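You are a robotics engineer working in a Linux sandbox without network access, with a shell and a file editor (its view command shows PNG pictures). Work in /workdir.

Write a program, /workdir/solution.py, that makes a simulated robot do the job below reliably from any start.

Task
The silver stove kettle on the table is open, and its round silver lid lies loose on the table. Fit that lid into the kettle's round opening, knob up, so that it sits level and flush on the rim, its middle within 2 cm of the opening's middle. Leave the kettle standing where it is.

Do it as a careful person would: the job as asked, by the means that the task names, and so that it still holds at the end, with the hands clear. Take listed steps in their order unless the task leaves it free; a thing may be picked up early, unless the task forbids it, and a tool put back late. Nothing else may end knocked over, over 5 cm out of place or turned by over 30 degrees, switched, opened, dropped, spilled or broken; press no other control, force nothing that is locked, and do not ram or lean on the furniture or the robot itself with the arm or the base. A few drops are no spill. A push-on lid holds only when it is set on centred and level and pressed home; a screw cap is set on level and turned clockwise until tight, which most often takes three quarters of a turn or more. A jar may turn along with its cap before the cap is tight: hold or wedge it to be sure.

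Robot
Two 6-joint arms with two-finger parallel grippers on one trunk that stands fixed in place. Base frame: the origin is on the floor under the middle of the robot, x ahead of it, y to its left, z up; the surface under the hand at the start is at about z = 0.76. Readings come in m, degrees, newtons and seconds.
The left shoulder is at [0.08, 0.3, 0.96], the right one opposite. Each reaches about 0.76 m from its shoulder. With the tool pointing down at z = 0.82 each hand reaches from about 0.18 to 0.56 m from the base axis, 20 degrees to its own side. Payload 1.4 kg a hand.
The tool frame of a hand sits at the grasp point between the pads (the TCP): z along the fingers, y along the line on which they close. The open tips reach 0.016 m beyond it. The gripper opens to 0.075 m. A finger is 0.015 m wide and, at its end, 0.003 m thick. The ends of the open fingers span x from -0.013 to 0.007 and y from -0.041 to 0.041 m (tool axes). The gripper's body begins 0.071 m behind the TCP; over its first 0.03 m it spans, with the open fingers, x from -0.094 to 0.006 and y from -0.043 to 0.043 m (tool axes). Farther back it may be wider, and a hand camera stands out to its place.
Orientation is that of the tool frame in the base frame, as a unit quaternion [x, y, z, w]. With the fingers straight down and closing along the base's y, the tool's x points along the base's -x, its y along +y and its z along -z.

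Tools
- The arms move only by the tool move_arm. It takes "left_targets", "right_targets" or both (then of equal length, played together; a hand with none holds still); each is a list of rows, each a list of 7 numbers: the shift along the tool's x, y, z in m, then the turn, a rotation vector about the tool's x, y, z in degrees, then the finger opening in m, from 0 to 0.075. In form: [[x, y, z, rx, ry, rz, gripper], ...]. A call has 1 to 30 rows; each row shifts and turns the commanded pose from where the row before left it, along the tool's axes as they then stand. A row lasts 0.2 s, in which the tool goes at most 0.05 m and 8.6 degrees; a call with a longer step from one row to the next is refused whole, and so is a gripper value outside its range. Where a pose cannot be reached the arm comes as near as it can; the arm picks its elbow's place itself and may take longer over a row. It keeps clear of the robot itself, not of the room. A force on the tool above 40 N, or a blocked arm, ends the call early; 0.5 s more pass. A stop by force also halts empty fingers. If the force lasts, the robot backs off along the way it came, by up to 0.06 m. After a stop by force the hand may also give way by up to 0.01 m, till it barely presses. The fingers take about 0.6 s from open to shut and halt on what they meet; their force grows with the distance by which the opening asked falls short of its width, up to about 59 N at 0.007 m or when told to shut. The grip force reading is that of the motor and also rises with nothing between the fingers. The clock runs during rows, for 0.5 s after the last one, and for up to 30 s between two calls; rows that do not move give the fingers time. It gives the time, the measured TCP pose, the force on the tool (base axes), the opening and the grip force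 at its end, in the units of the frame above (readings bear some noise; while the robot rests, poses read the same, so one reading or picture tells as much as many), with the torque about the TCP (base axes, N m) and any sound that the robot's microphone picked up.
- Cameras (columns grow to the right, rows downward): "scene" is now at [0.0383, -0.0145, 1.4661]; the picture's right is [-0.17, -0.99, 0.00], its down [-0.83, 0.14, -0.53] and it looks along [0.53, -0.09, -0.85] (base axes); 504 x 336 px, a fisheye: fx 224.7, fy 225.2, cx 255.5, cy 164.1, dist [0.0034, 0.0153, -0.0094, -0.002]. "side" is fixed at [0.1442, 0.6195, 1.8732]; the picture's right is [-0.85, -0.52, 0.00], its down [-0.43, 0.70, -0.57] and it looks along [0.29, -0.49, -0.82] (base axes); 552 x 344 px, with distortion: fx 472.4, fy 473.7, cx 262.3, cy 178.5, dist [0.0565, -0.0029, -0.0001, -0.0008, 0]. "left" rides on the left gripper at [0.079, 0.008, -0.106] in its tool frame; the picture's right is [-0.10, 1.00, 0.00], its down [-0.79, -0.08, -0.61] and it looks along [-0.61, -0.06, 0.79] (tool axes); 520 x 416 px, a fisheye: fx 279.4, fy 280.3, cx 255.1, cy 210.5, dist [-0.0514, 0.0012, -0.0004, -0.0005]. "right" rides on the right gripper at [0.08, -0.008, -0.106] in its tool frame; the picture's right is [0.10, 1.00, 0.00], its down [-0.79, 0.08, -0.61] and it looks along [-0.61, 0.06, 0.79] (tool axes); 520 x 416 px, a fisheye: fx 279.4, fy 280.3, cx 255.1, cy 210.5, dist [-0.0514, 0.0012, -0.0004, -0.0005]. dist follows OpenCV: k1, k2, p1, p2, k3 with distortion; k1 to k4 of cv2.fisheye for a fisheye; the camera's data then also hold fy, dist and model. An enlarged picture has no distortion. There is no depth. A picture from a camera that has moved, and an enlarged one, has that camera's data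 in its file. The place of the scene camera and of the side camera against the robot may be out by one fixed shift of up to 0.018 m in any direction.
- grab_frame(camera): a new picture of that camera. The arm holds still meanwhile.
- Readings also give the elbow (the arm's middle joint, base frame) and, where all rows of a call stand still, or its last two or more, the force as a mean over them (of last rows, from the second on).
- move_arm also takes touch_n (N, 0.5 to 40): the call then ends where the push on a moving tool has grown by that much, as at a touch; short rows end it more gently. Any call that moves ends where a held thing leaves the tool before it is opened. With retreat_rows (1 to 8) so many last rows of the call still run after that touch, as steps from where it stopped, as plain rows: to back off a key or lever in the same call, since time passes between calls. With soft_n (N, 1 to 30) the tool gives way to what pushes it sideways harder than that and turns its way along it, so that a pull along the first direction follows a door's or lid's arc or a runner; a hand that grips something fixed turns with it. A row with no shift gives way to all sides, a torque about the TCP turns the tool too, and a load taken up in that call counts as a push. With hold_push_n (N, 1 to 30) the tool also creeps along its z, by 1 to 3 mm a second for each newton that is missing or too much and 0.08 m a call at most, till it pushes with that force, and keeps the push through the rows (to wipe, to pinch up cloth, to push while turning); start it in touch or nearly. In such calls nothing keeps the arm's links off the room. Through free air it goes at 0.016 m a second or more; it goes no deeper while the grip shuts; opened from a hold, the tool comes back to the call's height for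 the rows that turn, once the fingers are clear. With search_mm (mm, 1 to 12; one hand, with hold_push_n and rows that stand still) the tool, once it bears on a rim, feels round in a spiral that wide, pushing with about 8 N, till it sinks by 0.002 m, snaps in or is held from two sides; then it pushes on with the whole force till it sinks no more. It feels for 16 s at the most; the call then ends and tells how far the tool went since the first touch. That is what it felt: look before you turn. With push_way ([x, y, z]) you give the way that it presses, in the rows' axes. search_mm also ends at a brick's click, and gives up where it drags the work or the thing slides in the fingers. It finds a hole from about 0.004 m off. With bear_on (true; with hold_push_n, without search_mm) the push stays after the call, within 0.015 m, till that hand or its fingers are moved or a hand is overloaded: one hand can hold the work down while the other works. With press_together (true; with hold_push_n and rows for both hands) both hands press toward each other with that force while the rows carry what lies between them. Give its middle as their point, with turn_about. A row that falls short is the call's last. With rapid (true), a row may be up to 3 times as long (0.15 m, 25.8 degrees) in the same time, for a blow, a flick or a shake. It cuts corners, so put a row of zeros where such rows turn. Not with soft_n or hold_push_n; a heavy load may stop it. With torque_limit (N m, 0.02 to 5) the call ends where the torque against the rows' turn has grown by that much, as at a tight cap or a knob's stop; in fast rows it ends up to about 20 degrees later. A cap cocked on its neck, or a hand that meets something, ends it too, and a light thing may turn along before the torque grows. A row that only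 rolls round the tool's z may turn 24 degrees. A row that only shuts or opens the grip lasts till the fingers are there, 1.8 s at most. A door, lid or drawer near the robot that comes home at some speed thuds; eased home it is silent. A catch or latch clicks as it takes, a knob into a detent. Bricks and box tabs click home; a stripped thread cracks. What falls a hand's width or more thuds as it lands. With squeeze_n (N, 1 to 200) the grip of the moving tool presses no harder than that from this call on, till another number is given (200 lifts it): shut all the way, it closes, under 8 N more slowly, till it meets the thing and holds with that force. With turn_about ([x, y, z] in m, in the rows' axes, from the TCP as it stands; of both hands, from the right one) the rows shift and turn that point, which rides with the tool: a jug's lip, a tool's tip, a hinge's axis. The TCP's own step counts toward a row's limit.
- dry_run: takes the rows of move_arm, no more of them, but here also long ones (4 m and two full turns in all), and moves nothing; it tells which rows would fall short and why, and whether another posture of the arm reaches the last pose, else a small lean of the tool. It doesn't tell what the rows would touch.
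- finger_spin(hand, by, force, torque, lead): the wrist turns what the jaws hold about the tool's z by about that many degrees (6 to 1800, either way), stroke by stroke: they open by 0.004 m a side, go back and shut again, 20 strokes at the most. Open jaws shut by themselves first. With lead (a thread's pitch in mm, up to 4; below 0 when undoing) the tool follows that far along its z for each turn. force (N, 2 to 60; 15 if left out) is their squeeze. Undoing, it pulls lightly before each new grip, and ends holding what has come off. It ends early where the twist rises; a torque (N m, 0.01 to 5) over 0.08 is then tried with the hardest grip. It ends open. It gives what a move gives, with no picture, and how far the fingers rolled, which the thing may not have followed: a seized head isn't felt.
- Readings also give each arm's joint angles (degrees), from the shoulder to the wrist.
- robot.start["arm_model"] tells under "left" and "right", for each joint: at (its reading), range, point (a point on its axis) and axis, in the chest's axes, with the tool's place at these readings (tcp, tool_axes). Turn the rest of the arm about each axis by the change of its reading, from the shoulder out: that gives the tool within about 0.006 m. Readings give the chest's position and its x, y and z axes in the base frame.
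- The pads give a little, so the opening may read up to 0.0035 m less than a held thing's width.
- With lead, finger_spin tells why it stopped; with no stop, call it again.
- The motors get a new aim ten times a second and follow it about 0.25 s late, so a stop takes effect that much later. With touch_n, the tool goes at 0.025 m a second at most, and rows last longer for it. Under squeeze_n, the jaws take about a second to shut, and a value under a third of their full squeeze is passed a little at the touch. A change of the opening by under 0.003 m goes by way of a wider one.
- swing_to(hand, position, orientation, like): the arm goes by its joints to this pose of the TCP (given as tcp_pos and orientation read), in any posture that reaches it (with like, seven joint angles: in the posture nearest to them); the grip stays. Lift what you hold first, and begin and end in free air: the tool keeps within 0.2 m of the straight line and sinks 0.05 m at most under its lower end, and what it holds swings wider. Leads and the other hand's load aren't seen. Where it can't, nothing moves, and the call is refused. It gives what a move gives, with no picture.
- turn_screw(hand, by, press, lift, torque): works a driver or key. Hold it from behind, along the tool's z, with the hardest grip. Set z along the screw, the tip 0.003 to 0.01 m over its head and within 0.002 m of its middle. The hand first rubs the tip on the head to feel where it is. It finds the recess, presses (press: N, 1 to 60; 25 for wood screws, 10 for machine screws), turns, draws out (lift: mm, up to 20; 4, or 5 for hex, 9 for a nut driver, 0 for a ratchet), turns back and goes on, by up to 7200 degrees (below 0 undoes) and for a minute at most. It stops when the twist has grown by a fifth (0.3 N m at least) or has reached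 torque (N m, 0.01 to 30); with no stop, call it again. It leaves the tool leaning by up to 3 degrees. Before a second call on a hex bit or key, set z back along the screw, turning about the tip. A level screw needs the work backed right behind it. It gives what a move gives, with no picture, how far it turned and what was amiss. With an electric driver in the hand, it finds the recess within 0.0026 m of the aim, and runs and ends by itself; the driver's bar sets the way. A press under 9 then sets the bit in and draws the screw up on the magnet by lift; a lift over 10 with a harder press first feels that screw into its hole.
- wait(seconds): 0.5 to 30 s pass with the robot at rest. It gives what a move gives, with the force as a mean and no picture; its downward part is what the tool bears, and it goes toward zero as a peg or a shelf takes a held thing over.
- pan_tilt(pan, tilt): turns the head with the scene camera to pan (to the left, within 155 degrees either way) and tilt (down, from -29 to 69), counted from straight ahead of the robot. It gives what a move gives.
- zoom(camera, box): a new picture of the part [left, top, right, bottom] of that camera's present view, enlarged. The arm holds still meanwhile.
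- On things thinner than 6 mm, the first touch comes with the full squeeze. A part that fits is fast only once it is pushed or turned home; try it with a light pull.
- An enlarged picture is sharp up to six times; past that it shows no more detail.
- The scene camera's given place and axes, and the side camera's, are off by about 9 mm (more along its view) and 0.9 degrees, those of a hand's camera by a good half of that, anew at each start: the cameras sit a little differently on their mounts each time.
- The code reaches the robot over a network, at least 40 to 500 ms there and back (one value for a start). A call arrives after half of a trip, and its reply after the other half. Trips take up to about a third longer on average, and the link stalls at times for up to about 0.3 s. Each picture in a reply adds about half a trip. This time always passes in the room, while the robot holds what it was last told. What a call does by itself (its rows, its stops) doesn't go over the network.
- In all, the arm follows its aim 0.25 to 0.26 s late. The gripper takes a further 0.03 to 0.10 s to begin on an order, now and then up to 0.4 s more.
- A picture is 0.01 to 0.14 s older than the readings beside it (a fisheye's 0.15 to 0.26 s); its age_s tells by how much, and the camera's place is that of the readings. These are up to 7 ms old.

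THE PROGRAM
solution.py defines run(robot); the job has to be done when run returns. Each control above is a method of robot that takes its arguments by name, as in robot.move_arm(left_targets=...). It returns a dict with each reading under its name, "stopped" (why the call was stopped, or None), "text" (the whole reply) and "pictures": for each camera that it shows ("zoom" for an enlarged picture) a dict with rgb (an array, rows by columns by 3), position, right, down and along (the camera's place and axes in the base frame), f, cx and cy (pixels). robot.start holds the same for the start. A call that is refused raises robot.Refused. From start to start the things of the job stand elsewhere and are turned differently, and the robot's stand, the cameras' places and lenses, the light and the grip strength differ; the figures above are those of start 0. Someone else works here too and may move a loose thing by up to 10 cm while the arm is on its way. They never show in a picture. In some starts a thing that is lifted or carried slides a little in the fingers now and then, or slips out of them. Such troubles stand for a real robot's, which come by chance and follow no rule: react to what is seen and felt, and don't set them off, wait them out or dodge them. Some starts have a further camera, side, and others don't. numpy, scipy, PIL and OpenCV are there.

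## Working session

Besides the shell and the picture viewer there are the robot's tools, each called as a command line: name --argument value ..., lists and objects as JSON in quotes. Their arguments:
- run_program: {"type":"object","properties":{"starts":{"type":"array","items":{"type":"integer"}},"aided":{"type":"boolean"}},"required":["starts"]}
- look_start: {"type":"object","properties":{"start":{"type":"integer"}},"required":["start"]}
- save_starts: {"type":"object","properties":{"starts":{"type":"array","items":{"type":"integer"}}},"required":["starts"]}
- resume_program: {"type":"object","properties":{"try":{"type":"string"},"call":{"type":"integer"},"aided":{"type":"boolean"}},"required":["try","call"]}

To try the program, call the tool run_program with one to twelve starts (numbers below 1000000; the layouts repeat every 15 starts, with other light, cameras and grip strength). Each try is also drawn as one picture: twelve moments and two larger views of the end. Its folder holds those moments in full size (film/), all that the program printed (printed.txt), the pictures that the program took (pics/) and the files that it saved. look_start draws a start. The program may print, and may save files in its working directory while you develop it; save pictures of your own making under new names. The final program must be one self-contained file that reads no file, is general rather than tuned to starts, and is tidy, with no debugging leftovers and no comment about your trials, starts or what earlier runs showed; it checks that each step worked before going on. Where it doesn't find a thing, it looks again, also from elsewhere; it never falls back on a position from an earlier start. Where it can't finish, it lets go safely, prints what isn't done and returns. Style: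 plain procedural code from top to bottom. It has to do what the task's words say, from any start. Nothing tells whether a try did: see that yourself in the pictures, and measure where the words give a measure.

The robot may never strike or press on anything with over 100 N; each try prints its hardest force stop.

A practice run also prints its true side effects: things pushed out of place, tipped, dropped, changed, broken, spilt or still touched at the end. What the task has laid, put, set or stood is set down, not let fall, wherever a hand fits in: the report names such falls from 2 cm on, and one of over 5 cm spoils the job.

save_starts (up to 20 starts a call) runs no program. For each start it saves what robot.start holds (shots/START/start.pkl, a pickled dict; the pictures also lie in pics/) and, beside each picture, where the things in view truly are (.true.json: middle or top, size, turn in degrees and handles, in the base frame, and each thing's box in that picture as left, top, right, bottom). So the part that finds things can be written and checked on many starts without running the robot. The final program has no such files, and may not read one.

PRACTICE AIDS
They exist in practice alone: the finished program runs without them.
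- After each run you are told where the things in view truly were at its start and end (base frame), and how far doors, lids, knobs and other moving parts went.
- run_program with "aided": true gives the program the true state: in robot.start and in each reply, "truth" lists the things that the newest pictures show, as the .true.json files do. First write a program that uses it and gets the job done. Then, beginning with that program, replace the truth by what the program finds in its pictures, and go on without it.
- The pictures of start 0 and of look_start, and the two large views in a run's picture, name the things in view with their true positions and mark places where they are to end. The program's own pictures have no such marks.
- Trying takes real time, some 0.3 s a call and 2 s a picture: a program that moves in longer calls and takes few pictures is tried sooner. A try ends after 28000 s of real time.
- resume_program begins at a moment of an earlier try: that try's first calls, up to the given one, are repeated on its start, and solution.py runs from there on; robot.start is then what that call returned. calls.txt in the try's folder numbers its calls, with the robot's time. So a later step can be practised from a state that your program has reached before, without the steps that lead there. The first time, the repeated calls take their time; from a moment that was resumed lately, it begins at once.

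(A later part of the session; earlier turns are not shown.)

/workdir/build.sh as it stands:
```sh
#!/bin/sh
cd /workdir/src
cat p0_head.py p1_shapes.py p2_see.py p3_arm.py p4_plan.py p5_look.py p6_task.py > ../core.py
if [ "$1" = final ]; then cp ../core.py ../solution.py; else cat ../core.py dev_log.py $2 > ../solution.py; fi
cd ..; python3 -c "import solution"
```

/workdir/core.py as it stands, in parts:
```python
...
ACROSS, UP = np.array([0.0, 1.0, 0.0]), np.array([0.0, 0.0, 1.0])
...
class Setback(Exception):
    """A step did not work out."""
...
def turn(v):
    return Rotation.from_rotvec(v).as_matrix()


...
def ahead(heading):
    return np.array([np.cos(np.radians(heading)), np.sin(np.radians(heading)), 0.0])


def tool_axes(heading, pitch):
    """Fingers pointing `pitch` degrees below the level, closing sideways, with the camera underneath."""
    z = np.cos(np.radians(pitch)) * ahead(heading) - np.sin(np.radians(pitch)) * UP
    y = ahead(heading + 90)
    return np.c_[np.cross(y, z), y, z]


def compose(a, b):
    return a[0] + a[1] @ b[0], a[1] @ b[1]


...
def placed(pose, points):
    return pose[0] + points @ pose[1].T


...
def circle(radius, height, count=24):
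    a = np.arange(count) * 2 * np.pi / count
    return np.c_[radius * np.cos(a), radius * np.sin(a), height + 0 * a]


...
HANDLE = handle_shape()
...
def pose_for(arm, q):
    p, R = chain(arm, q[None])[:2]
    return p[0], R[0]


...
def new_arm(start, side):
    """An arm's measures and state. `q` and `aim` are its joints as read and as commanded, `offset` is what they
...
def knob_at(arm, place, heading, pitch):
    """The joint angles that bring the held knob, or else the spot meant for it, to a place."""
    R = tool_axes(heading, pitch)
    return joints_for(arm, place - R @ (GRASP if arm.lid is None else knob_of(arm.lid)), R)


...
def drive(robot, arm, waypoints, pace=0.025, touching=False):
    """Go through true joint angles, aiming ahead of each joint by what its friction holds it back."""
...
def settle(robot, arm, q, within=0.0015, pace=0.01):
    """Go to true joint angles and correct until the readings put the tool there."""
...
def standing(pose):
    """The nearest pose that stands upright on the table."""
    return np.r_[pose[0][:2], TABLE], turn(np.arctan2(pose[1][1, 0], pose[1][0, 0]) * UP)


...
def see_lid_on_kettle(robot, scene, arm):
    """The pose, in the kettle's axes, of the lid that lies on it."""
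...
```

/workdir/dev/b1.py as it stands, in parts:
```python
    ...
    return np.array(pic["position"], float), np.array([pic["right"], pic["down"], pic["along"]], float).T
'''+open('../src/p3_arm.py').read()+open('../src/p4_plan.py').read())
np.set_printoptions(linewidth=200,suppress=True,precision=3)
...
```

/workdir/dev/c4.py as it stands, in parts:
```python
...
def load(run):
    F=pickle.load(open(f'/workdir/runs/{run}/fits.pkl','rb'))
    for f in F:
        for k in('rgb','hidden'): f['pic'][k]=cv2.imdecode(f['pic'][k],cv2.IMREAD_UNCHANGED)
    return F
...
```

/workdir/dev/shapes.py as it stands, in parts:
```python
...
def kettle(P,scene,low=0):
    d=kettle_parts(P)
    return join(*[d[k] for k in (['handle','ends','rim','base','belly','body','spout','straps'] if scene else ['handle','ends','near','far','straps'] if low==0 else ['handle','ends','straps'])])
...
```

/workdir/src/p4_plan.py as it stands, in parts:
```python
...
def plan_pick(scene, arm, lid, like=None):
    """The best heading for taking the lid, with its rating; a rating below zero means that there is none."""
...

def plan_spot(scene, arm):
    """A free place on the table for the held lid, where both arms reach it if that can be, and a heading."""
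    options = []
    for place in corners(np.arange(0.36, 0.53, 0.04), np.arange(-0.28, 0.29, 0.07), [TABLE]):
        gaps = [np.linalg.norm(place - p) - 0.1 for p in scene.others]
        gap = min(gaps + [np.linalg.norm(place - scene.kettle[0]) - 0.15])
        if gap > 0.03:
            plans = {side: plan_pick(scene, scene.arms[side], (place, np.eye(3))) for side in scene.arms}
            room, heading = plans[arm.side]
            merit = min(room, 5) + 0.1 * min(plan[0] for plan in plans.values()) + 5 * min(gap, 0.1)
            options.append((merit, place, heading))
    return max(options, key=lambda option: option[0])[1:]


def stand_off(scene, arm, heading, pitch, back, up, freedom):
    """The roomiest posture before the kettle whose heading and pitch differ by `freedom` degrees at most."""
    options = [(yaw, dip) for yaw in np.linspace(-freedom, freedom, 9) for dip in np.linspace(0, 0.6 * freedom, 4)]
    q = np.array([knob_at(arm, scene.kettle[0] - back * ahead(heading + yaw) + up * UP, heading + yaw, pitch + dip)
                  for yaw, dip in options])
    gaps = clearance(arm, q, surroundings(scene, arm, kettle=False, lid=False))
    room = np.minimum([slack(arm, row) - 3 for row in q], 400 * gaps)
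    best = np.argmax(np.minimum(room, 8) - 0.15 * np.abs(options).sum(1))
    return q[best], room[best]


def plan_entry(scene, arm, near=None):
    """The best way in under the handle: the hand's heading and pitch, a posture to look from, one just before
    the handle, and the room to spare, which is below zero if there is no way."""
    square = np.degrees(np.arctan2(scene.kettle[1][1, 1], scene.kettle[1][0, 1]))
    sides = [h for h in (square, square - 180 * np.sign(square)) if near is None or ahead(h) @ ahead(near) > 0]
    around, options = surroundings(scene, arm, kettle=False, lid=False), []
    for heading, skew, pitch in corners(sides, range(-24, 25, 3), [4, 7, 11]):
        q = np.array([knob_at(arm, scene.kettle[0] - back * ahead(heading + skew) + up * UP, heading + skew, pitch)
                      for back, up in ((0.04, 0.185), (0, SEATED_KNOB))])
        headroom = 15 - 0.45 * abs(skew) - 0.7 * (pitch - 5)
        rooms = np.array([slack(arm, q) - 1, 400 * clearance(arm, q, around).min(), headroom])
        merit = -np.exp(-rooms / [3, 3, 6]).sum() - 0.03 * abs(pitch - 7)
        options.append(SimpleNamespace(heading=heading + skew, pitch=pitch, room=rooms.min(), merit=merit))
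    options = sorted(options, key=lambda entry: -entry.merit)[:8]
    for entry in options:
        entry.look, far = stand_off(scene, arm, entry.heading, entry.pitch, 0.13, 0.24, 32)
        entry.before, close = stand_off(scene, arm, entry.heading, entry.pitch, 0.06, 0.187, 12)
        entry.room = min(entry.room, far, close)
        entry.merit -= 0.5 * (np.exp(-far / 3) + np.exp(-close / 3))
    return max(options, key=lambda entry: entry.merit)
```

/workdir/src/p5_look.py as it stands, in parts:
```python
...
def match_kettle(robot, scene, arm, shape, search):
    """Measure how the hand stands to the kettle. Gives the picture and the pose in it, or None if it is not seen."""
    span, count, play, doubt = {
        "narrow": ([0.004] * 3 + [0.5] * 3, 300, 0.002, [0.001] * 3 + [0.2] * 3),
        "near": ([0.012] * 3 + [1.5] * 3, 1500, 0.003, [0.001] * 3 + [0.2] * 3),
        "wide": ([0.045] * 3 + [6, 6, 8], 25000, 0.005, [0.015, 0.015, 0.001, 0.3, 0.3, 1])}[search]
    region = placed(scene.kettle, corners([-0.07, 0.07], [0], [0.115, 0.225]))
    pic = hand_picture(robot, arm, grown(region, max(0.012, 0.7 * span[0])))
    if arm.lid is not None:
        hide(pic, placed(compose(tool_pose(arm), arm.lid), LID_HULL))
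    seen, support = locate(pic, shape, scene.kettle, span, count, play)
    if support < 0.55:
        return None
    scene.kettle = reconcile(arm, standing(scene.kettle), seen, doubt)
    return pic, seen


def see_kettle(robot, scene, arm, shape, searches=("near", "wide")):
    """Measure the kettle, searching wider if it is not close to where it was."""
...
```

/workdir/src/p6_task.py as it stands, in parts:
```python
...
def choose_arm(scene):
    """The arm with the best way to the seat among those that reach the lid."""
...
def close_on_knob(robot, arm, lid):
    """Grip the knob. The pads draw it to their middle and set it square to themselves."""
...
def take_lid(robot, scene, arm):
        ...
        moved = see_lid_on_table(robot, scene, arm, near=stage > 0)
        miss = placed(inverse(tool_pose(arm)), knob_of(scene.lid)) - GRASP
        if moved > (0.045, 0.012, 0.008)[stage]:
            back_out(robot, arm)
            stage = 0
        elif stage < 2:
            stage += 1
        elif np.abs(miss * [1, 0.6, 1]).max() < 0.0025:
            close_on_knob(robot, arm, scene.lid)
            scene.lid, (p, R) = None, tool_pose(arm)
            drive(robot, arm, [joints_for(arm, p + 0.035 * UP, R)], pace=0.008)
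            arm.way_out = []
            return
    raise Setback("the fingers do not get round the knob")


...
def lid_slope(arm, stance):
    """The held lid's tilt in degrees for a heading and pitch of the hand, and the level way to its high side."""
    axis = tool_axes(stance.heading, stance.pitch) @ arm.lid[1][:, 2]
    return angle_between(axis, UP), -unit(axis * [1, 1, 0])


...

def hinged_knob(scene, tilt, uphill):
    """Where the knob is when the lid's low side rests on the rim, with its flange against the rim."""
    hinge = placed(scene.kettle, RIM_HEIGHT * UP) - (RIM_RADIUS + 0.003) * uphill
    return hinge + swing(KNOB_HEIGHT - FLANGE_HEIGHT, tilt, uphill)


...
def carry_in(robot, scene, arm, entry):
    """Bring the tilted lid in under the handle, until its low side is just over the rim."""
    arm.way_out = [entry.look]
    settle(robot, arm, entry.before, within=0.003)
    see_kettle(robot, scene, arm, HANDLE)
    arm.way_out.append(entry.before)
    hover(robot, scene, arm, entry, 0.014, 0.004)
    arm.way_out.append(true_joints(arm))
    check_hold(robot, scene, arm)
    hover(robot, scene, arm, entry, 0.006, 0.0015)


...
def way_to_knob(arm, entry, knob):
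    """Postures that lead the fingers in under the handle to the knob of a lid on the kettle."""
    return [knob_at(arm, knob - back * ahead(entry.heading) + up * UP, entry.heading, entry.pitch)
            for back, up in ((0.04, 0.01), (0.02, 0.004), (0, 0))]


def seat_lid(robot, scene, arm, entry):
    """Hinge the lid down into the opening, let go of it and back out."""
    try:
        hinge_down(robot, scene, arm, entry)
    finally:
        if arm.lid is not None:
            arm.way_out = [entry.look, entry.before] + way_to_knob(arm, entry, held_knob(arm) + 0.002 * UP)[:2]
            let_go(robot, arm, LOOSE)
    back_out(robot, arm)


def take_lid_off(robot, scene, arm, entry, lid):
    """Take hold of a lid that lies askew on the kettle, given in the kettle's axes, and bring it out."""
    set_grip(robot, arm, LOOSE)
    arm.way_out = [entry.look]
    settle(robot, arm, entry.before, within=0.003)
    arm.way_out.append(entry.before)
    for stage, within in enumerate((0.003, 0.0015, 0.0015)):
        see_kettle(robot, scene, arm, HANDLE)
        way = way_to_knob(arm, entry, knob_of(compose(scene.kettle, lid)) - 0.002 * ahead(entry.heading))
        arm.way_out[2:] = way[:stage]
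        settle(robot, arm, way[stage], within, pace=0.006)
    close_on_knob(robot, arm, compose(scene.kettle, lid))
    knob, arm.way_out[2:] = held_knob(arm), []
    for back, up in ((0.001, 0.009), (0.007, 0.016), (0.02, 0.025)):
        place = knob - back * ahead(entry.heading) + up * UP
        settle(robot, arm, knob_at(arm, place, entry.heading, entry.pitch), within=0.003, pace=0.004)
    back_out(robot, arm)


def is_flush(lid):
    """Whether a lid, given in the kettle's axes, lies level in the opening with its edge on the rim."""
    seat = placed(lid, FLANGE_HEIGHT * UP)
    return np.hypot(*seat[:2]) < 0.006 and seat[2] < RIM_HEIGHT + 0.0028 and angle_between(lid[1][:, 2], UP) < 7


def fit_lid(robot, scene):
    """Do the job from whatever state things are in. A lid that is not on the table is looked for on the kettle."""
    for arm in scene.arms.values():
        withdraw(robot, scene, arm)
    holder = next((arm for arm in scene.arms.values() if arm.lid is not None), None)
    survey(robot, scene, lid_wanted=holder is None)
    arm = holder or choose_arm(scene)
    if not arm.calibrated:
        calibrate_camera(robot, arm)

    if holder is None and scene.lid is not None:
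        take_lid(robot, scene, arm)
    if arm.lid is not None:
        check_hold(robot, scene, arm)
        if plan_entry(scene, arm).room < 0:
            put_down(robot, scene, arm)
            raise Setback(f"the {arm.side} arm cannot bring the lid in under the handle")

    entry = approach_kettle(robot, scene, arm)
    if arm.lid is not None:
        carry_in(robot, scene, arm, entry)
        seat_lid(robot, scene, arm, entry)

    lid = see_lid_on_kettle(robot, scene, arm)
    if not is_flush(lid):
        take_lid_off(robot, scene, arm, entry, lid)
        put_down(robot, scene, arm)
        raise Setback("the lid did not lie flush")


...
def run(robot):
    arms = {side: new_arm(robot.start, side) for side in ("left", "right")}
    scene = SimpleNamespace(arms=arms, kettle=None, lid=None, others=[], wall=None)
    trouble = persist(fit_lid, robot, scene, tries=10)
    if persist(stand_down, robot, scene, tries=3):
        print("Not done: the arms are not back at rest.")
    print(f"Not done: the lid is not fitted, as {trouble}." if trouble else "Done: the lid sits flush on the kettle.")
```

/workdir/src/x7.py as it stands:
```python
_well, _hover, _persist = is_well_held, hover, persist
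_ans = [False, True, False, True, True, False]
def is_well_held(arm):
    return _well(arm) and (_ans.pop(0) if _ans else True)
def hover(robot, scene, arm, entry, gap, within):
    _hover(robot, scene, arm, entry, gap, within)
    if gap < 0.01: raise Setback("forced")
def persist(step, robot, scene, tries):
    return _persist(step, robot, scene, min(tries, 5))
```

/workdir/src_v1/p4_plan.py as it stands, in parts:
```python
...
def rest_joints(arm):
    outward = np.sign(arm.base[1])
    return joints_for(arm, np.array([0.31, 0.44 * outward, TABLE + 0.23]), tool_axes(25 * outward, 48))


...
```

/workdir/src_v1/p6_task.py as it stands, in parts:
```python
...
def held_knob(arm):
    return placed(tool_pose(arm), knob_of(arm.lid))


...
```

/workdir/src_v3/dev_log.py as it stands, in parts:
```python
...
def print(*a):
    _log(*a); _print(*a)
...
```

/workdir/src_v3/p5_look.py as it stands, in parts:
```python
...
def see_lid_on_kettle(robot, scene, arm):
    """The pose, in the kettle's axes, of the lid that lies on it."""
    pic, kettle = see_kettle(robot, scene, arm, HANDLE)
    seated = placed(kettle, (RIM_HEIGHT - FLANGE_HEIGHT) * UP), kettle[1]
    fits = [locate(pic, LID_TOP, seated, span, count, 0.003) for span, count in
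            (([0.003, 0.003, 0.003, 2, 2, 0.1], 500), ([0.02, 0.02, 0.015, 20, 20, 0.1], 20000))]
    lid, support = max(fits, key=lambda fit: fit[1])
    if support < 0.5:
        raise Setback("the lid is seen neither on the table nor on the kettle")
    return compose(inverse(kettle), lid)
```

View /workdir/v/f.png

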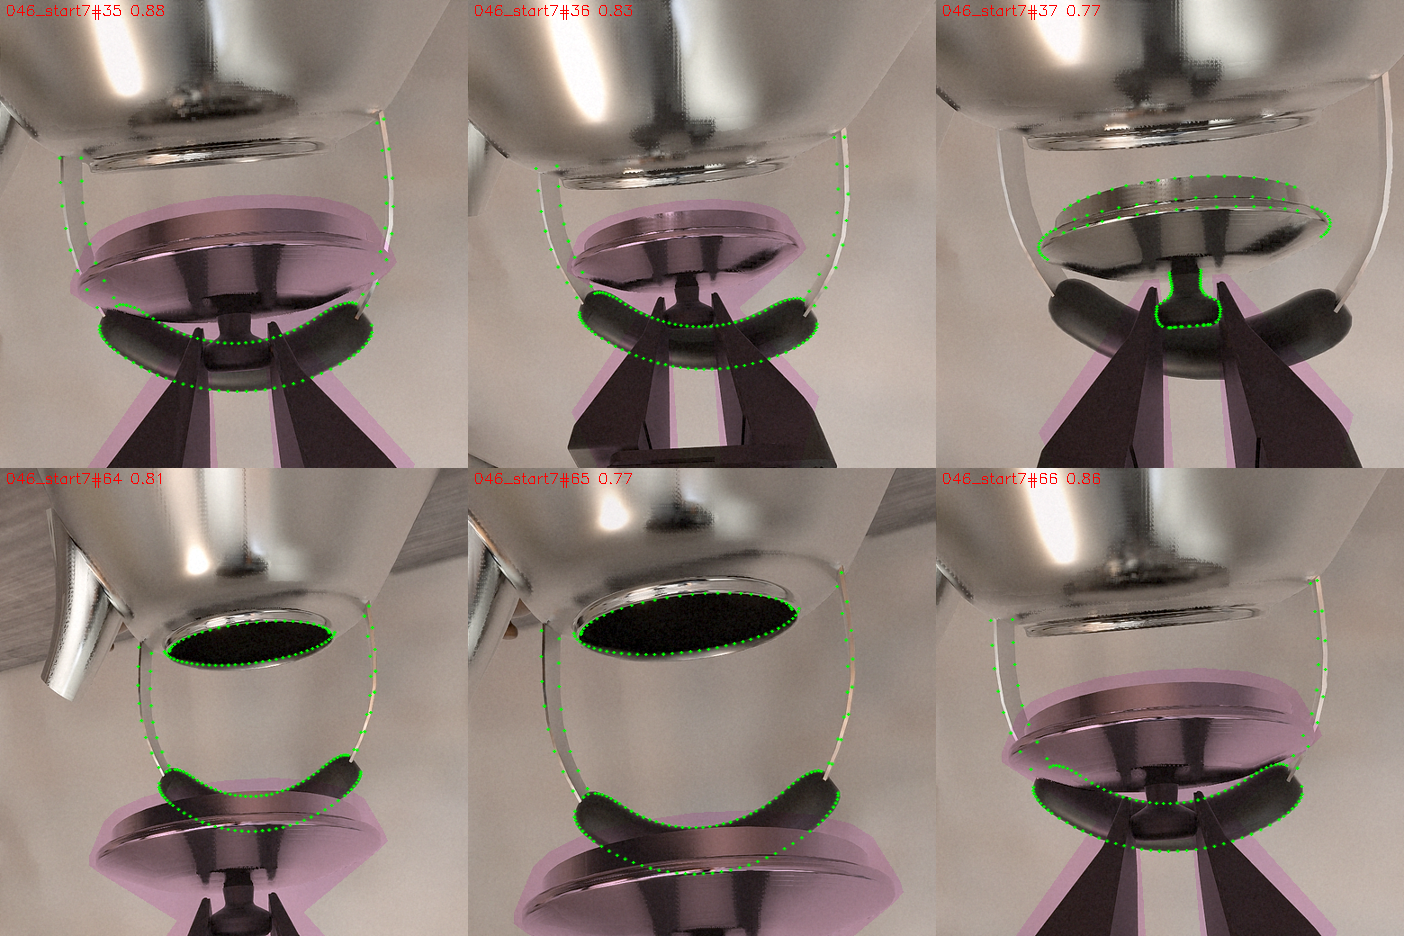

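```bash
cd /workdir; python3 - <<'E'
def edit(path, pairs):
    s=open(path).read()
    for a,b in pairs:
        assert s.count(a)==1,(path,a)
        s=s.replace(a,b)
    open(path,'w').write(s)
s=open('src/p4_plan.py').read()
old=s[s.index('def plan_spot('):s.index('def stand_off(')]
edit('src/p4_plan.py',[(old,'''def plan_spot(scene, arm):
    """A place for the held lid, which both arms reach if that can be, and a heading. It lies between the kettle
    and where the lid was first found, since the table is sure to be there."""
    options = []
    for share in np.linspace(0, 0.6, 13):
        place = scene.home + share * (scene.kettle[0] - scene.home) + 0.015 * ahead(0)
        gaps = [np.linalg.norm(place - p) - 0.1 for p in scene.others]
        gap = min(gaps + [np.linalg.norm(place - scene.kettle[0]) - 0.15])
        plans = {side: plan_pick(scene, scene.arms[side], (place, np.eye(3))) for side in scene.arms}
        room, heading = plans[arm.side]
        both = min(plan[0] for plan in plans.values())
        options.append((min(room, 400 * gap, 8) + 0.3 * np.clip(both, -5, 5), place, heading))
    return max(options, key=lambda option: option[0])[1:]


'''),('0.06, 0.187, 12)','0.072, 0.183, 12)')])
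edit('src/p6_task.py',[
('kettle=None, lid=None, others','kettle=None, lid=None, home=None, others'),
('''    lid = see_lid_on_kettle(robot, scene, arm)
    if not is_flush(lid):
''','''    lid = see_lid_on_kettle(robot, scene, arm)
    if not is_flush(lid):
'''),
('''            close_on_knob(robot, arm, scene.lid)
''','''            if scene.home is None:
                scene.home = standing(scene.lid)[0]
            close_on_knob(robot, arm, scene.lid)
'''),
])
E
./build.sh; cd dev; cat > c15.py <<'E'
import sys,glob,os,pickle,json,numpy as np,time
sys.path.insert(0,'/workdir'); import core as C
from types import SimpleNamespace
np.set_printoptions(precision=3,suppress=True)
for k in range(15):
    st=pickle.load(open(f'/workdir/shots/{k}/start.pkl','rb'))
    T={t['name']:t for t in json.load(open(glob.glob(f'/workdir/shots/{k}/pics/*side*.true.json')[0]))['things']}
    for f in glob.glob(f'/workdir/shots/{k}/pics/*.true.json'):
        T.update({t['name']:t for t in json.load(open(f))['things']})
    arms={s:C.new_arm(st,s) for s in('left','right')}
    for a in arms.values(): a.q=C.rest_joints(a)-a.offset
    K=T['stove kettle']; kettle=np.r_[K['handles'][0][:2],C.TABLE],C.turn(np.radians(K['yaw'])*C.UP)
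    lid=np.r_[T['stove kettle lid']['centre'][:2],C.TABLE],np.eye(3)
    others=[np.r_[T['teapot lid']['centre'][:2],C.TABLE]] if 'teapot lid' in T else []
    scene=SimpleNamespace(arms=arms,kettle=kettle,lid=lid,home=lid[0],others=others,wall=max([kettle[0][0]+.11,lid[0][0]+.07]+[o[0]+.05 for o in others]))
    arm=C.choose_arm(scene); e=C.plan_entry(scene,arm)
    close=[C.stand_off(scene,arm,e.heading,e.pitch,b,u,12)[1] for b,u in((.06,.187),(.072,.183))]
    t=time.time(); place,h=C.plan_spot(scene,arm); t=time.time()-t
    print(k,arm.side,'h %.0f room %.1f'%(e.heading,e.room),'before %.1f -> %.1f'%tuple(close),'| lid',lid[0][:2],'spot',place[:2],h,'gap %.2f'%np.linalg.norm(place-kettle[0]),[round(C.plan_pick(scene,a,(place,np.eye(3)))[0],1) for a in arms.values()],'%.1fs'%t)
E
python3 c15.py | sed 's/np.float64//g'
```

```text
0 left h -75 room 2.8 before 9.0 -> 8.4 | lid [ 0.558 -0.102] spot [ 0.573 -0.102] -40 gap 0.29 [(12.9), 15] 0.4s
1 right h 58 room 13.6 before 38.5 -> 36.9 | lid [ 0.399 -0.033] spot [ 0.414 -0.033] 35 gap 0.26 [15, 15] 0.4s
2 right h 8 room 13.6 before 38.5 -> 36.9 | lid [ 0.423 -0.201] spot [ 0.438 -0.201] -5 gap 0.32 [15, 15] 0.4s
3 right h 9 room 13.6 before 30.4 -> 28.9 | lid [ 0.426 -0.263] spot [ 0.445 -0.25 ] -10 gap 0.26 [(6.4), 15] 0.4s
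4 right h 77 room 13.6 before 38.5 -> 36.9 | lid [ 0.42  -0.054] spot [ 0.435 -0.054] 35 gap 0.23 [15, 15] 0.4s
5 left h -20 room 13.6 before 18.6 -> 15.1 | lid [ 0.464 -0.192] spot [ 0.479 -0.192] -45 gap 0.27 [(14.6), 15] 0.4s
6 left h 21 room 12.2 before 17.3 -> 14.3 | lid [ 0.589 -0.074] spot [ 0.604 -0.074] -35 gap 0.37 [(10.1), 15] 0.4s
7 left h -21 room 7.3 before 9.1 -> 8.7 | lid [0.462 0.064] spot [0.477 0.064] 40 gap 0.23 [(13.4), (13.4)] 0.4s
8 right h 85 room 7.9 before 17.5 -> 20.0 | lid [0.415 0.027] spot [0.43  0.027] 40 gap 0.21 [(14.9), 15] 0.4s
9 left h -25 room 12.9 before 22.6 -> 20.0 | lid [ 0.503 -0.072] spot [ 0.518 -0.072] -40 gap 0.31 [15, 15] 0.4s
10 right h -1 room 9.0 before 14.2 -> 13.0 | lid [ 0.442 -0.105] spot [ 0.457 -0.105] 25 gap 0.30 [15, 15] 0.4s
11 left h -70 room 4.2 before 9.2 -> 9.3 | lid [0.506 0.077] spot [0.521 0.077] -5 gap 0.21 [15, (14.9)] 0.4s
12 right h 71 room 13.6 before 34.6 -> 36.1 | lid [ 0.365 -0.18 ] spot [ 0.38 -0.18] 60 gap 0.35 [15, 15] 0.4s
13 right h 76 room 8.0 before 21.9 -> 25.3 | lid [ 0.513 -0.02 ] spot [ 0.528 -0.02 ] 15 gap 0.30 [15, (14.9)] 0.4s
14 right h 73 room 7.4 before 19.8 -> 22.9 | lid [ 0.444 -0.003] spot [ 0.459 -0.003] 35 gap 0.23 [15, 15] 0.4s
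```

```bash
cd /workdir; python3 - <<'E'
def edit(path, pairs):
    s=open(path).read()
    for a,b in pairs:
        assert s.count(a)==1,(path,a)
        s=s.replace(a,b)
    open(path,'w').write(s)
edit('src/p6_task.py',[
('''    """Do the job from whatever state things are in. A lid that is not on the table is looked for on the kettle."""
''','''    """Do the job from whatever state things are in. A lid that has been taken up once, and is now neither
    in a hand nor on the table, is looked for on the kettle."""
'''),
('''    arm = holder or choose_arm(scene)
''','''    if scene.lid is None and scene.home is None:
        raise Setback("the lid is not found on the table")
    arm = holder or choose_arm(scene)
'''),
])
E
./build.sh dev x7.py
```

```text
(no output)
```

run_program --starts '[0,3,7]' --aided true

```text
start 0: the program ran to its end; ended at 366 s after 157 calls; force stops 0; side effects: none; picture: runs/047_start0/film.png
truly, at the start (base frame, m): stove kettle lid middle [0.558, -0.102, 0.778], turned -11.0 degrees; stove kettle middle [0.62, 0.188, 0.872], turned -9.0 degrees; teapot lid middle [0.74, -0.091, 0.78], turned 90.0 degrees
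truly, at the end (base frame, m): stove kettle lid middle [0.577, -0.108, 0.778], turned 2.0 degrees; stove kettle middle [0.62, 0.188, 0.872], turned -9.0 degrees
Setback: the lid did not sit well in the fingers.
Setback: the lid did not sit well in the fingers.
Setback: the kettle is not where it was.
Setback: the lid did not sit well in the fingers.
Setback: the kettle is not where it was.
Not done: the lid is not fitted, as the kettle is not where it was.

start 3: the program ran to its end; ended at 323 s after 160 calls; force stops 0; side effects: none; picture: runs/047_start3/film.png
truly, at the start (base frame, m): stove kettle lid middle [0.426, -0.263, 0.778], turned 33.0 degrees; stove kettle middle [0.516, -0.02, 0.872], turned 99.0 degrees; teapot lid middle [0.669, -0.24, 0.78], turned 90.0 degrees
truly, at the end (base frame, m): stove kettle lid middle [0.446, -0.268, 0.778], turned -142.0 degrees; stove kettle middle [0.516, -0.02, 0.872], turned 99.0 degrees
Setback: the lid slipped out of the fingers.
Setback: the lid did not sit well in the fingers.
Setback: the lid slipped out of the fingers.
Setback: the lid did not sit well in the fingers.
Setback: forced.
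Not done: the lid is not fitted, as forced.

start 7: the program ran to its end; ended at 441 s after 176 calls; force stops 0; side effects: none; picture: runs/047_start7/film.png
truly, at the start (base frame, m): stove kettle lid middle [0.462, 0.064, 0.778], turned -87.0 degrees; stove kettle middle [0.46, 0.28, 0.872], turned 81.0 degrees
truly, at the end (base frame, m): stove kettle lid middle [0.47, 0.07, 0.778], turned -69.0 degrees; stove kettle middle [0.46, 0.28, 0.872], turned 81.0 degrees
Setback: the lid did not sit well in the fingers.
Setback: the lid did not sit well in the fingers.
Setback: the lid did not sit well in the fingers.
Setback: the kettle is not where it was.
Setback: forced.
Not done: the lid is not fitted, as forced.
```

```bash
cd /workdir; for r in 047_start0 047_start7 047_start3; do grep -v "entry " runs/$r/log.txt | cut -c1-170 | grep -A6 "carry_in" | grep "fit#\|carry\|kettle"; done; grep -B6 "left the tool" runs/047_start3/log.txt | cut -c1-150
```

```text
235.8 carry_in call 92
240.4    fit#35 call 94 HANDLE 0.76 [-7.6 -2.9  3.4] [-0.2 -0.  -0.5]
240.4  kettle: offset [ 0.1  1.4  1.4 -0.9  0.4 -0.6] knob believed [-67.1   8.7 178.3] true-believed [1.3 0.1 1.7] tilt 30 / 30
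244.8    fit#36 call 96 HANDLE 0.85 [ 0.6 -0.2  0.9] [-0.2 -0.1 -0.1]
244.8  kettle: offset [-0.   1.5  1.5 -1.   0.5 -0.8] knob believed [-23.1   1.6 183.8] true-believed [1.3 0.5 1.2] tilt 30 / 31
349.0 carry_in call 137
354.8    fit#51 call 140 HANDLE 0.54 [-6.7 -2.8  2.1] [-0.1  0.  -0.2]
354.8  kettle: offset [ 1.1  0.8  2.2 -1.6 -1.   0.2] knob believed [-71.4   1.7 184.6] true-believed [ 4.6  5.  -0.6] tilt 30 / 31
354.8    fit#52 call 141 HANDLE 0.50 [-4.6 -3.7  3.2] [-0.2 -0.1 -0.9]
354.8  kettle: offset [ 1.1  0.8  2.2 -1.6 -1.   0.2] knob believed [-71.4   1.7 184.6] true-believed [ 4.6  5.  -0.6] tilt 30 / 31
382.6 carry_in call 153
387.0    fit#63 call 155 HANDLE 0.87 [-8.3 -5.5  2. ] [-0.4 -0.1 -0.5]
387.0  kettle: offset [ 0.1  2.8  0.9 -2.3  0.5 -0.3] knob believed [-65.    7.9 181.7] true-believed [0.6 0.4 1.3] tilt 27 / 28
390.8    fit#64 call 157 HANDLE 0.84 [-0.3 -1.8  0.4] [-0.3 -0.1 -0.1]
390.8  kettle: offset [ 0.2  2.9  0.7 -2.   0.5 -0.6] knob believed [-22.7   1.1 183.8] true-believed [1.2 0.2 1.2] tilt 29 / 31
270.5 carry_in call 131
274.3    fit#57 call 133 HANDLE 0.69 [-1.4 -0.8 -0.8] [-0.2  0.  -0. ]
274.3  kettle: offset [ 2.1  3.1  0.8 -5.1 -0.7  0.5] knob believed [-71.5  -0.7 182.8] true-believed [ 3.5 -0.9  4.2] tilt 30 / 31
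 40.8  on table: moved 0 knob in tool [-0.8 -0.6  4. ] offset [ 0.   0.9  0.1 -1.1  0.6 -2.2] [[0.426, -0.263, 0.793]]
 44.9  grip (0.0,) 0.022 21.8 (array([  32.2, -271.3,   33. ]), 0)
 46.9    drive r 1 miss [-2.4 -0.9 -4. ] F [-0.1, -0.4, -3.2]
 46.9    fit#10 call 23 LID_FROM_SIDE 0.77 [ 0.3 -0.1  0.2] [-0.8 -0.9 -0. ]
 46.9  in hand: knob [-0.8  0.2  3.6] pitch 38.2 roll 0.3 w 0.022
 46.9 put_down call 23
 50.6 !! move_arm stopped in row 5 (right hand): the held thing left the tool; the commanded pose is now the measured one []
--
149.6    drive r 1 miss [-1.9 -0.9 -5.9] F [0.0, -0.9, -4.7]
149.6    fit#31 call 72 LID_FROM_SIDE 0.75 [-0.2  0.5  0.1] [ 0.2 -0.8  0. ]
149.6  in hand: knob [1.1 0.2 4. ] pitch 37.7 roll -0.4 w 0.022
149.6  entry right h 9 p 7 room 13.6 merit -0.10
149.6 approach_kettle call 72
149.6  entry right h 9 p 7 room 13.6 merit -0.10
155.0 !! move_arm stopped in row 13 (right hand): the held thing left the tool; the commanded pose is now the measured one []
```

```bash
cd /workdir; for r in 047_start0 047_start7; do grep -v "entry " runs/$r/log.txt | cut -c1-170 | grep -B7 "kettle is not where"; done
```

```text
213.3  in hand: knob [ 2.  -0.1  2.2] pitch 38.2 roll -0.9 w 0.022
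213.3 approach_kettle call 96
224.2    drive l 3 miss [-0.7  3.  -5.9] F [-5.2, -4.3, -2.4]
224.2    fit#33 call 99 LID_FROM_SIDE 0.84 [ 0.  -0.3  0.1] [-0.3  0.2 -0. ]
224.2  in hand: knob [ 1.9 -0.1  2.3] pitch 38.4 roll -0.6 w 0.022
224.2    fit#34 call 100 OPEN_KETTLE 0.55 [27.4 -6.4 -0. ] [ 0.8 -1.7  1.1]
224.2  kettle: offset [-0.   0.9 -0.8 -2.7  0.8 -1.2] knob believed [-130.5    4.2  234.2] true-believed [-10.5 -15.1   0.8] tilt 24 / 24
224.2 Setback: the kettle is not where it was.
--
315.8  in hand: knob [ 0.8 -0.1  4.7] pitch 39.0 roll -0.2 w 0.022
315.8 approach_kettle call 141
326.7    drive l 3 miss [-0.4 -1.1 -3.6] F [-2.6, -2.1, -1.2]
326.7    fit#52 call 144 LID_FROM_SIDE 0.84 [-0.  -0.2  0. ] [-0.2  0.3 -0. ]
326.7  in hand: knob [ 0.8 -0.   4.9] pitch 39.0 roll 0.1 w 0.022
326.7    fit#53 call 145 OPEN_KETTLE 0.53 [27.9 -0.2  3. ] [ 0.5 -2.7 -2. ]
326.7  kettle: offset [-0.   0.9 -0.8 -2.9  0.6 -0.9] knob believed [-130.3   -0.7  236.3] true-believed [-11.3 -15.2   1.7] tilt 24 / 25
326.7 Setback: the kettle is not where it was.
--
345.8  grip (0.0, 2) 0.0223 6.8 (array([ 114.2, -272.6,   33. ]), 0)
350.2    drive l 6 miss [ 5.7 -1.   7.6] F [-6.0, 4.1, 1.5]
350.2 let_go call 151
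353.7  grip (0.055, 2) 0.0544 0.1 (array([ 123.1, -272.4,   33. ]), 0)
355.3    drive l 1 miss [ 0.6 -1.2  3. ] F [-1.1, 1.6, -0.7]
357.1    drive l 1 miss [ 1.5 -1.8  2.7] F [4.9, -3.8, -0.6]
366.2    drive l 3 miss [1.  1.3 6.7] F [3.1, 0.6, 1.2]
366.2 Not done: the lid is not fitted, as the kettle is not where it was.
349.0 carry_in call 137
353.4    drive l 1 miss [-3.5  0.3 -5.4] F [-1.7, -1.1, -1.5]
354.8    drive l 1 miss [0.9 1.6 1.6] F [0.4, 0.2, -3.1]
354.8    fit#51 call 140 HANDLE 0.54 [-6.7 -2.8  2.1] [-0.1  0.  -0.2]
354.8  kettle: offset [ 1.1  0.8  2.2 -1.6 -1.   0.2] knob believed [-71.4   1.7 184.6] true-believed [ 4.6  5.  -0.6] tilt 30 / 31
354.8    fit#52 call 141 HANDLE 0.50 [-4.6 -3.7  3.2] [-0.2 -0.1 -0.9]
354.8  kettle: offset [ 1.1  0.8  2.2 -1.6 -1.   0.2] knob believed [-71.4   1.7 184.6] true-believed [ 4.6  5.  -0.6] tilt 30 / 31
354.8 Setback: the kettle is not where it was.
```

```bash
cd /workdir; python3 dev/vf.py 3 0.9 047_start0:34,53 047_start7:51,35,63 047_start3:57
```

```text
(no output)
```

View /workdir/v/f.png

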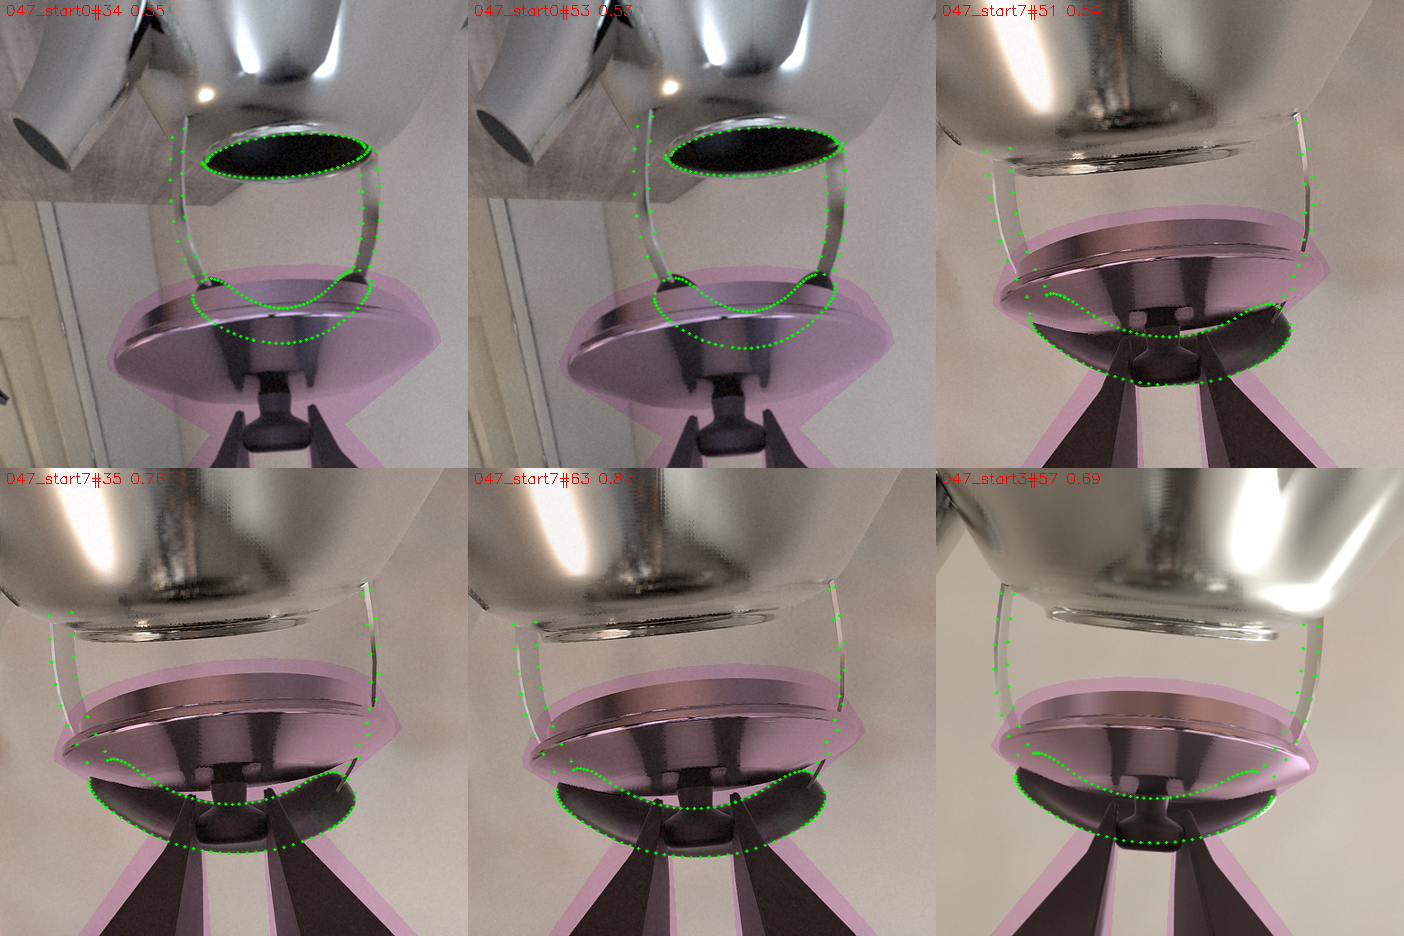

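```bash
cd /workdir; python3 - <<'E'
def edit(path, pairs):
    s=open(path).read()
    for a,b in pairs:
        assert s.count(a)==1,(path,a)
        s=s.replace(a,b)
    open(path,'w').write(s)
edit('src/p4_plan.py',[
('''    """The roomiest posture before the kettle whose heading and pitch differ by `freedom` degrees at most."""
''','''    """The roomiest posture before the kettle whose heading and pitch differ by `freedom` degrees at most.
    A hand that dips is raised too, so that its camera still sees the handle past the lid."""
'''),
('''    q = np.array([knob_at(arm, scene.kettle[0] - back * ahead(heading + yaw) + up * UP, heading + yaw, pitch + dip)
                  for yaw, dip in options])
''','''    q = np.array([knob_at(arm, scene.kettle[0] - back * ahead(heading + yaw) + (up + 0.015 * back * dip) * UP,
                          heading + yaw, pitch + dip) for yaw, dip in options])
'''),
('''    """The best way in under the handle: the hand's heading and pitch, a posture to look from, one just before
    the handle, and the room to spare, which is below zero if there is no way."""
''','''    """The best way in under the handle: the hand's heading and pitch, the postures to look from, to duck and to
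    stand just before the handle, and the room to spare, which is below zero if there is no way."""
'''),
('''        entry.before, close = stand_off(scene, arm, entry.heading, entry.pitch, 0.072, 0.183, 12)
        entry.room = min(entry.room, far, close)
''','''        entry.duck, middle = stand_off(scene, arm, entry.heading, entry.pitch, 0.08, 0.187, 16)
        entry.before, close = stand_off(scene, arm, entry.heading, entry.pitch, 0.06, 0.185, 12)
        entry.room = min(entry.room, far, middle, close)
''')])
edit('src/p5_look.py',[('''    if support < 0.55:
        return None''','''    if support < 0.5:
        return None''')])
edit('src/p6_task.py',[
('''def hinged_knob(''','''def duck_in(robot, arm, entry):
    """Go down from the look at the kettle to just before its handle."""
    arm.way_out = [entry.look]
    drive(robot, arm, [entry.duck], pace=0.012)
    arm.way_out.append(entry.duck)
    settle(robot, arm, entry.before, within=0.003)
    arm.way_out.append(entry.before)


def hinged_knob('''),
('''    arm.way_out = [entry.look]
    settle(robot, arm, entry.before, within=0.003)
    see_kettle(robot, scene, arm, HANDLE)
    arm.way_out.append(entry.before)
''','''    duck_in(robot, arm, entry)
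    see_kettle(robot, scene, arm, HANDLE)
'''),
('''    arm.way_out = [entry.look]
    settle(robot, arm, entry.before, within=0.003)
    arm.way_out.append(entry.before)
    for stage''','''    duck_in(robot, arm, entry)
    for stage'''),
('arm.way_out[2:] = way[:stage]','arm.way_out[3:] = way[:stage]'),
('knob, arm.way_out[2:] = held_knob(arm), []','knob, arm.way_out[3:] = held_knob(arm), []'),
('arm.way_out = [entry.look, entry.before] + way_to_knob(','arm.way_out[3:] = way_to_knob('),
])
E
./build.sh; cd dev; cat > c16.py <<'E'
import sys,glob,os,pickle,json,numpy as np,time
sys.path.insert(0,'/workdir'); import core as C
from types import SimpleNamespace
np.set_printoptions(precision=1,suppress=True,linewidth=200)
a=np.linspace(-1.9,1.9,81)
t=np.linspace(-0.667,0.667,27); GRIP=np.c_[0.0775*np.sin(t),0*t,0.2134-0.0775*(1-np.cos(t))]
GRIP=np.vstack([GRIP+[0,.0022,0],GRIP-[0,.0022,0]])
EDGE=np.vstack([C.circle(0.049,0.009,48),C.circle(0.0115,0.033,12),C.circle(0.03,0.015,24)])
for k in range(15):
    st=pickle.load(open(f'/workdir/shots/{k}/start.pkl','rb')); T={}
    for f in glob.glob(f'/workdir/shots/{k}/pics/*.true.json'):
        T.update({t['name']:t for t in json.load(open(f))['things']})
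    arms={s:C.new_arm(st,s) for s in('left','right')}
    for a in arms.values(): a.q=C.rest_joints(a)-a.offset
    K=T['stove kettle']; kettle=np.r_[K['handles'][0][:2],C.TABLE],C.turn(np.radians(K['yaw'])*C.UP)
    lid=np.r_[T['stove kettle lid']['centre'][:2],C.TABLE],np.eye(3)
    others=[np.r_[T['teapot lid']['centre'][:2],C.TABLE]] if 'teapot lid' in T else []
    scene=SimpleNamespace(arms=arms,kettle=kettle,lid=lid,home=lid[0],others=others,wall=max([kettle[0][0]+.11,lid[0][0]+.07]+[o[0]+.05 for o in others]))
    arm=C.choose_arm(scene)
    R=C.tool_axes(0,38).T; arm.lid=C.GRASP-C.KNOB_HEIGHT*R[:,2],R
    e=C.plan_entry(scene,arm)
    hov=C.knob_at(arm,C.hinged_knob(scene,*C.lid_slope(arm,e))+0.014*C.UP,e.heading,e.pitch)
    W=[e.look,e.duck,e.before,hov]; G=C.placed(kettle,GRIP); cl=[]
    for p,q in list(zip(W,W[1:]))+[(e.look,e.before)]:
        cl.append(1000*min(np.linalg.norm(C.placed(C.compose(C.pose_for(arm,x),arm.lid),EDGE)[:,None]-G,axis=-1).min()-0.0105 for x in np.linspace(p,q,20)))
    def hp(q):
        z=C.pose_for(arm,q)[1][:,2]; return '(%.0f,%.0f)'%(np.degrees(np.arctan2(z[1],z[0]))-e.heading,-np.degrees(np.arcsin(z[2])))
    print(k,arm.side,'h %.0f p %d room %.1f'%(e.heading,e.pitch,e.room),*map(hp,W[:3]),'gaps',np.array(cl))
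E
python3 c16.py
```

```text
0 left h -75 p 7 room 2.8 (16,7) (4,13) (3,12) gaps [6.7 3.8 5.6 0.4]
1 right h 58 p 7 room 13.6 (0,7) (-0,7) (0,7) gaps [21.3 12.8  8.8  8.7]
2 right h 8 p 7 room 13.6 (-0,7) (0,7) (-0,7) gaps [21.5 12.8  8.8  9.5]
3 right h 9 p 7 room 13.6 (-0,7) (0,7) (0,7) gaps [21.4 12.8  8.8  9.2]
4 right h 77 p 7 room 13.6 (-0,7) (-0,7) (-0,7) gaps [21.5 12.8  8.8  9.6]
5 left h -20 p 7 room 12.8 (0,13) (-0,7) (0,7) gaps [19.3 12.8  8.6  5.1]
6 left h 18 p 7 room 9.0 (0,7) (-0,7) (-0,7) gaps [21.4 12.8  8.5  8.9]
7 left h -21 p 7 room 7.3 (-0,13) (-8,7) (-6,7) gaps [12.2  7.3  7.3  0.5]
8 right h 85 p 4 room 7.9 (0,4) (0,4) (0,4) gaps [16.9  7.5  6.   6.2]
9 left h -25 p 7 room 12.9 (0,7) (-0,7) (0,7) gaps [21.2 12.8  8.6  8.4]
10 right h -4 p 7 room 7.7 (8,7) (0,7) (0,7) gaps [21.5 12.8  9.2  9.7]
11 left h -70 p 7 room 4.2 (16,13) (4,13) (3,14) gaps [13.3  6.4  6.4  3.5]
12 right h 71 p 7 room 13.6 (0,7) (0,7) (-0,7) gaps [21.5 12.8  8.8  9.7]
13 right h 76 p 7 room 8.0 (0,7) (0,7) (0,7) gaps [19.6 10.3  8.6  8.2]
14 right h 73 p 4 room 7.4 (-0,4) (0,4) (0,4) gaps [16.9  7.5  5.9  6. ]
```

```bash
cd /workdir; sed -i 's/0.08, 0.187, 16)/0.085, 0.176, 16)/; s/0.06, 0.185, 12)/0.06, 0.179, 12)/' src/p4_plan.py; ./build.sh; cd dev; python3 - <<'E'
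s=open('c16.py').read()
s=s.replace("    def hp(q):","""    BODY=C.placed(kettle,np.vstack([C.circle(r,z,90) for r,z in ((0.046,0.1255),(0.055,0.116),(0.0697,0.102),(0.087,0.075))])); UND=np.vstack([C.circle(0.0435,0,48),C.circle(0.049,0.007,48)])
    lo=[1000*min(np.linalg.norm(C.placed(C.compose(C.pose_for(arm,x),arm.lid),UND)[:,None]-BODY,axis=-1).min() for x in np.linspace(p,q,20)) for p,q in zip(W,W[1:])]
    def hp(q):""").replace("'gaps',np.array(cl))","'gaps',np.array(cl[:3]),'below',np.array(lo))")
open('c16.py','w').write(s)
E
python3 c16.py
```

```text
0 left h -75 p 7 room 2.8 (16,7) (4,13) (3,12) gaps [15.8 10.7  7.1] below [41.6 32.8  8.1]
1 right h 58 p 7 room 13.6 (0,7) (0,7) (0,7) gaps [30.4 17.8 10.8] below [37.1 28.   7.7]
2 right h 8 p 7 room 13.6 (-0,7) (-0,7) (-0,7) gaps [30.9 17.8 10.7] below [37.1 28.   7.7]
3 right h 9 p 7 room 13.6 (-0,7) (0,7) (0,7) gaps [30.6 17.8 10.7] below [37.1 28.   7.7]
4 right h 77 p 7 room 13.6 (-0,7) (-0,7) (0,7) gaps [31.  17.8 10.7] below [37.1 28.   7.7]
5 left h -20 p 7 room 10.6 (0,13) (0,7) (0,7) gaps [25.2 17.8 10.7] below [37.1 28.   7.8]
6 left h 18 p 7 room 7.6 (0,7) (-0,7) (-0,7) gaps [30.3 17.8 10.6] below [37.1 28.   7.7]
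7 left h -21 p 7 room 7.3 (-0,13) (-0,17) (-6,7) gaps [24.8 11.6  9. ] below [43.8 27.9  7.4]
8 right h 85 p 4 room 7.9 (0,4) (0,4) (0,4) gaps [26.2 12.   6. ] below [38.3 25.4  7.7]
9 left h -25 p 7 room 12.9 (0,7) (0,7) (0,7) gaps [29.9 17.8 10.7] below [37.1 28.   7.7]
10 right h -4 p 7 room 7.7 (8,7) (0,7) (0,7) gaps [31.1 17.8 10.9] below [37.1 28.   7.6]
11 left h -70 p 7 room 4.2 (16,13) (4,13) (3,14) gaps [21.1 11.4  8.6] below [41.6 34.7  8.2]
12 right h 71 p 7 room 13.6 (0,7) (0,7) (-0,7) gaps [31.  17.8 10.7] below [37.1 28.   7.7]
13 right h 76 p 7 room 8.0 (0,7) (0,7) (0,7) gaps [28.9 14.8  9.5] below [37.1 28.   7.6]
14 right h 73 p 4 room 7.4 (-0,4) (-0,4) (0,4) gaps [26.2 12.   6. ] below [38.3 25.4  7.6]
```

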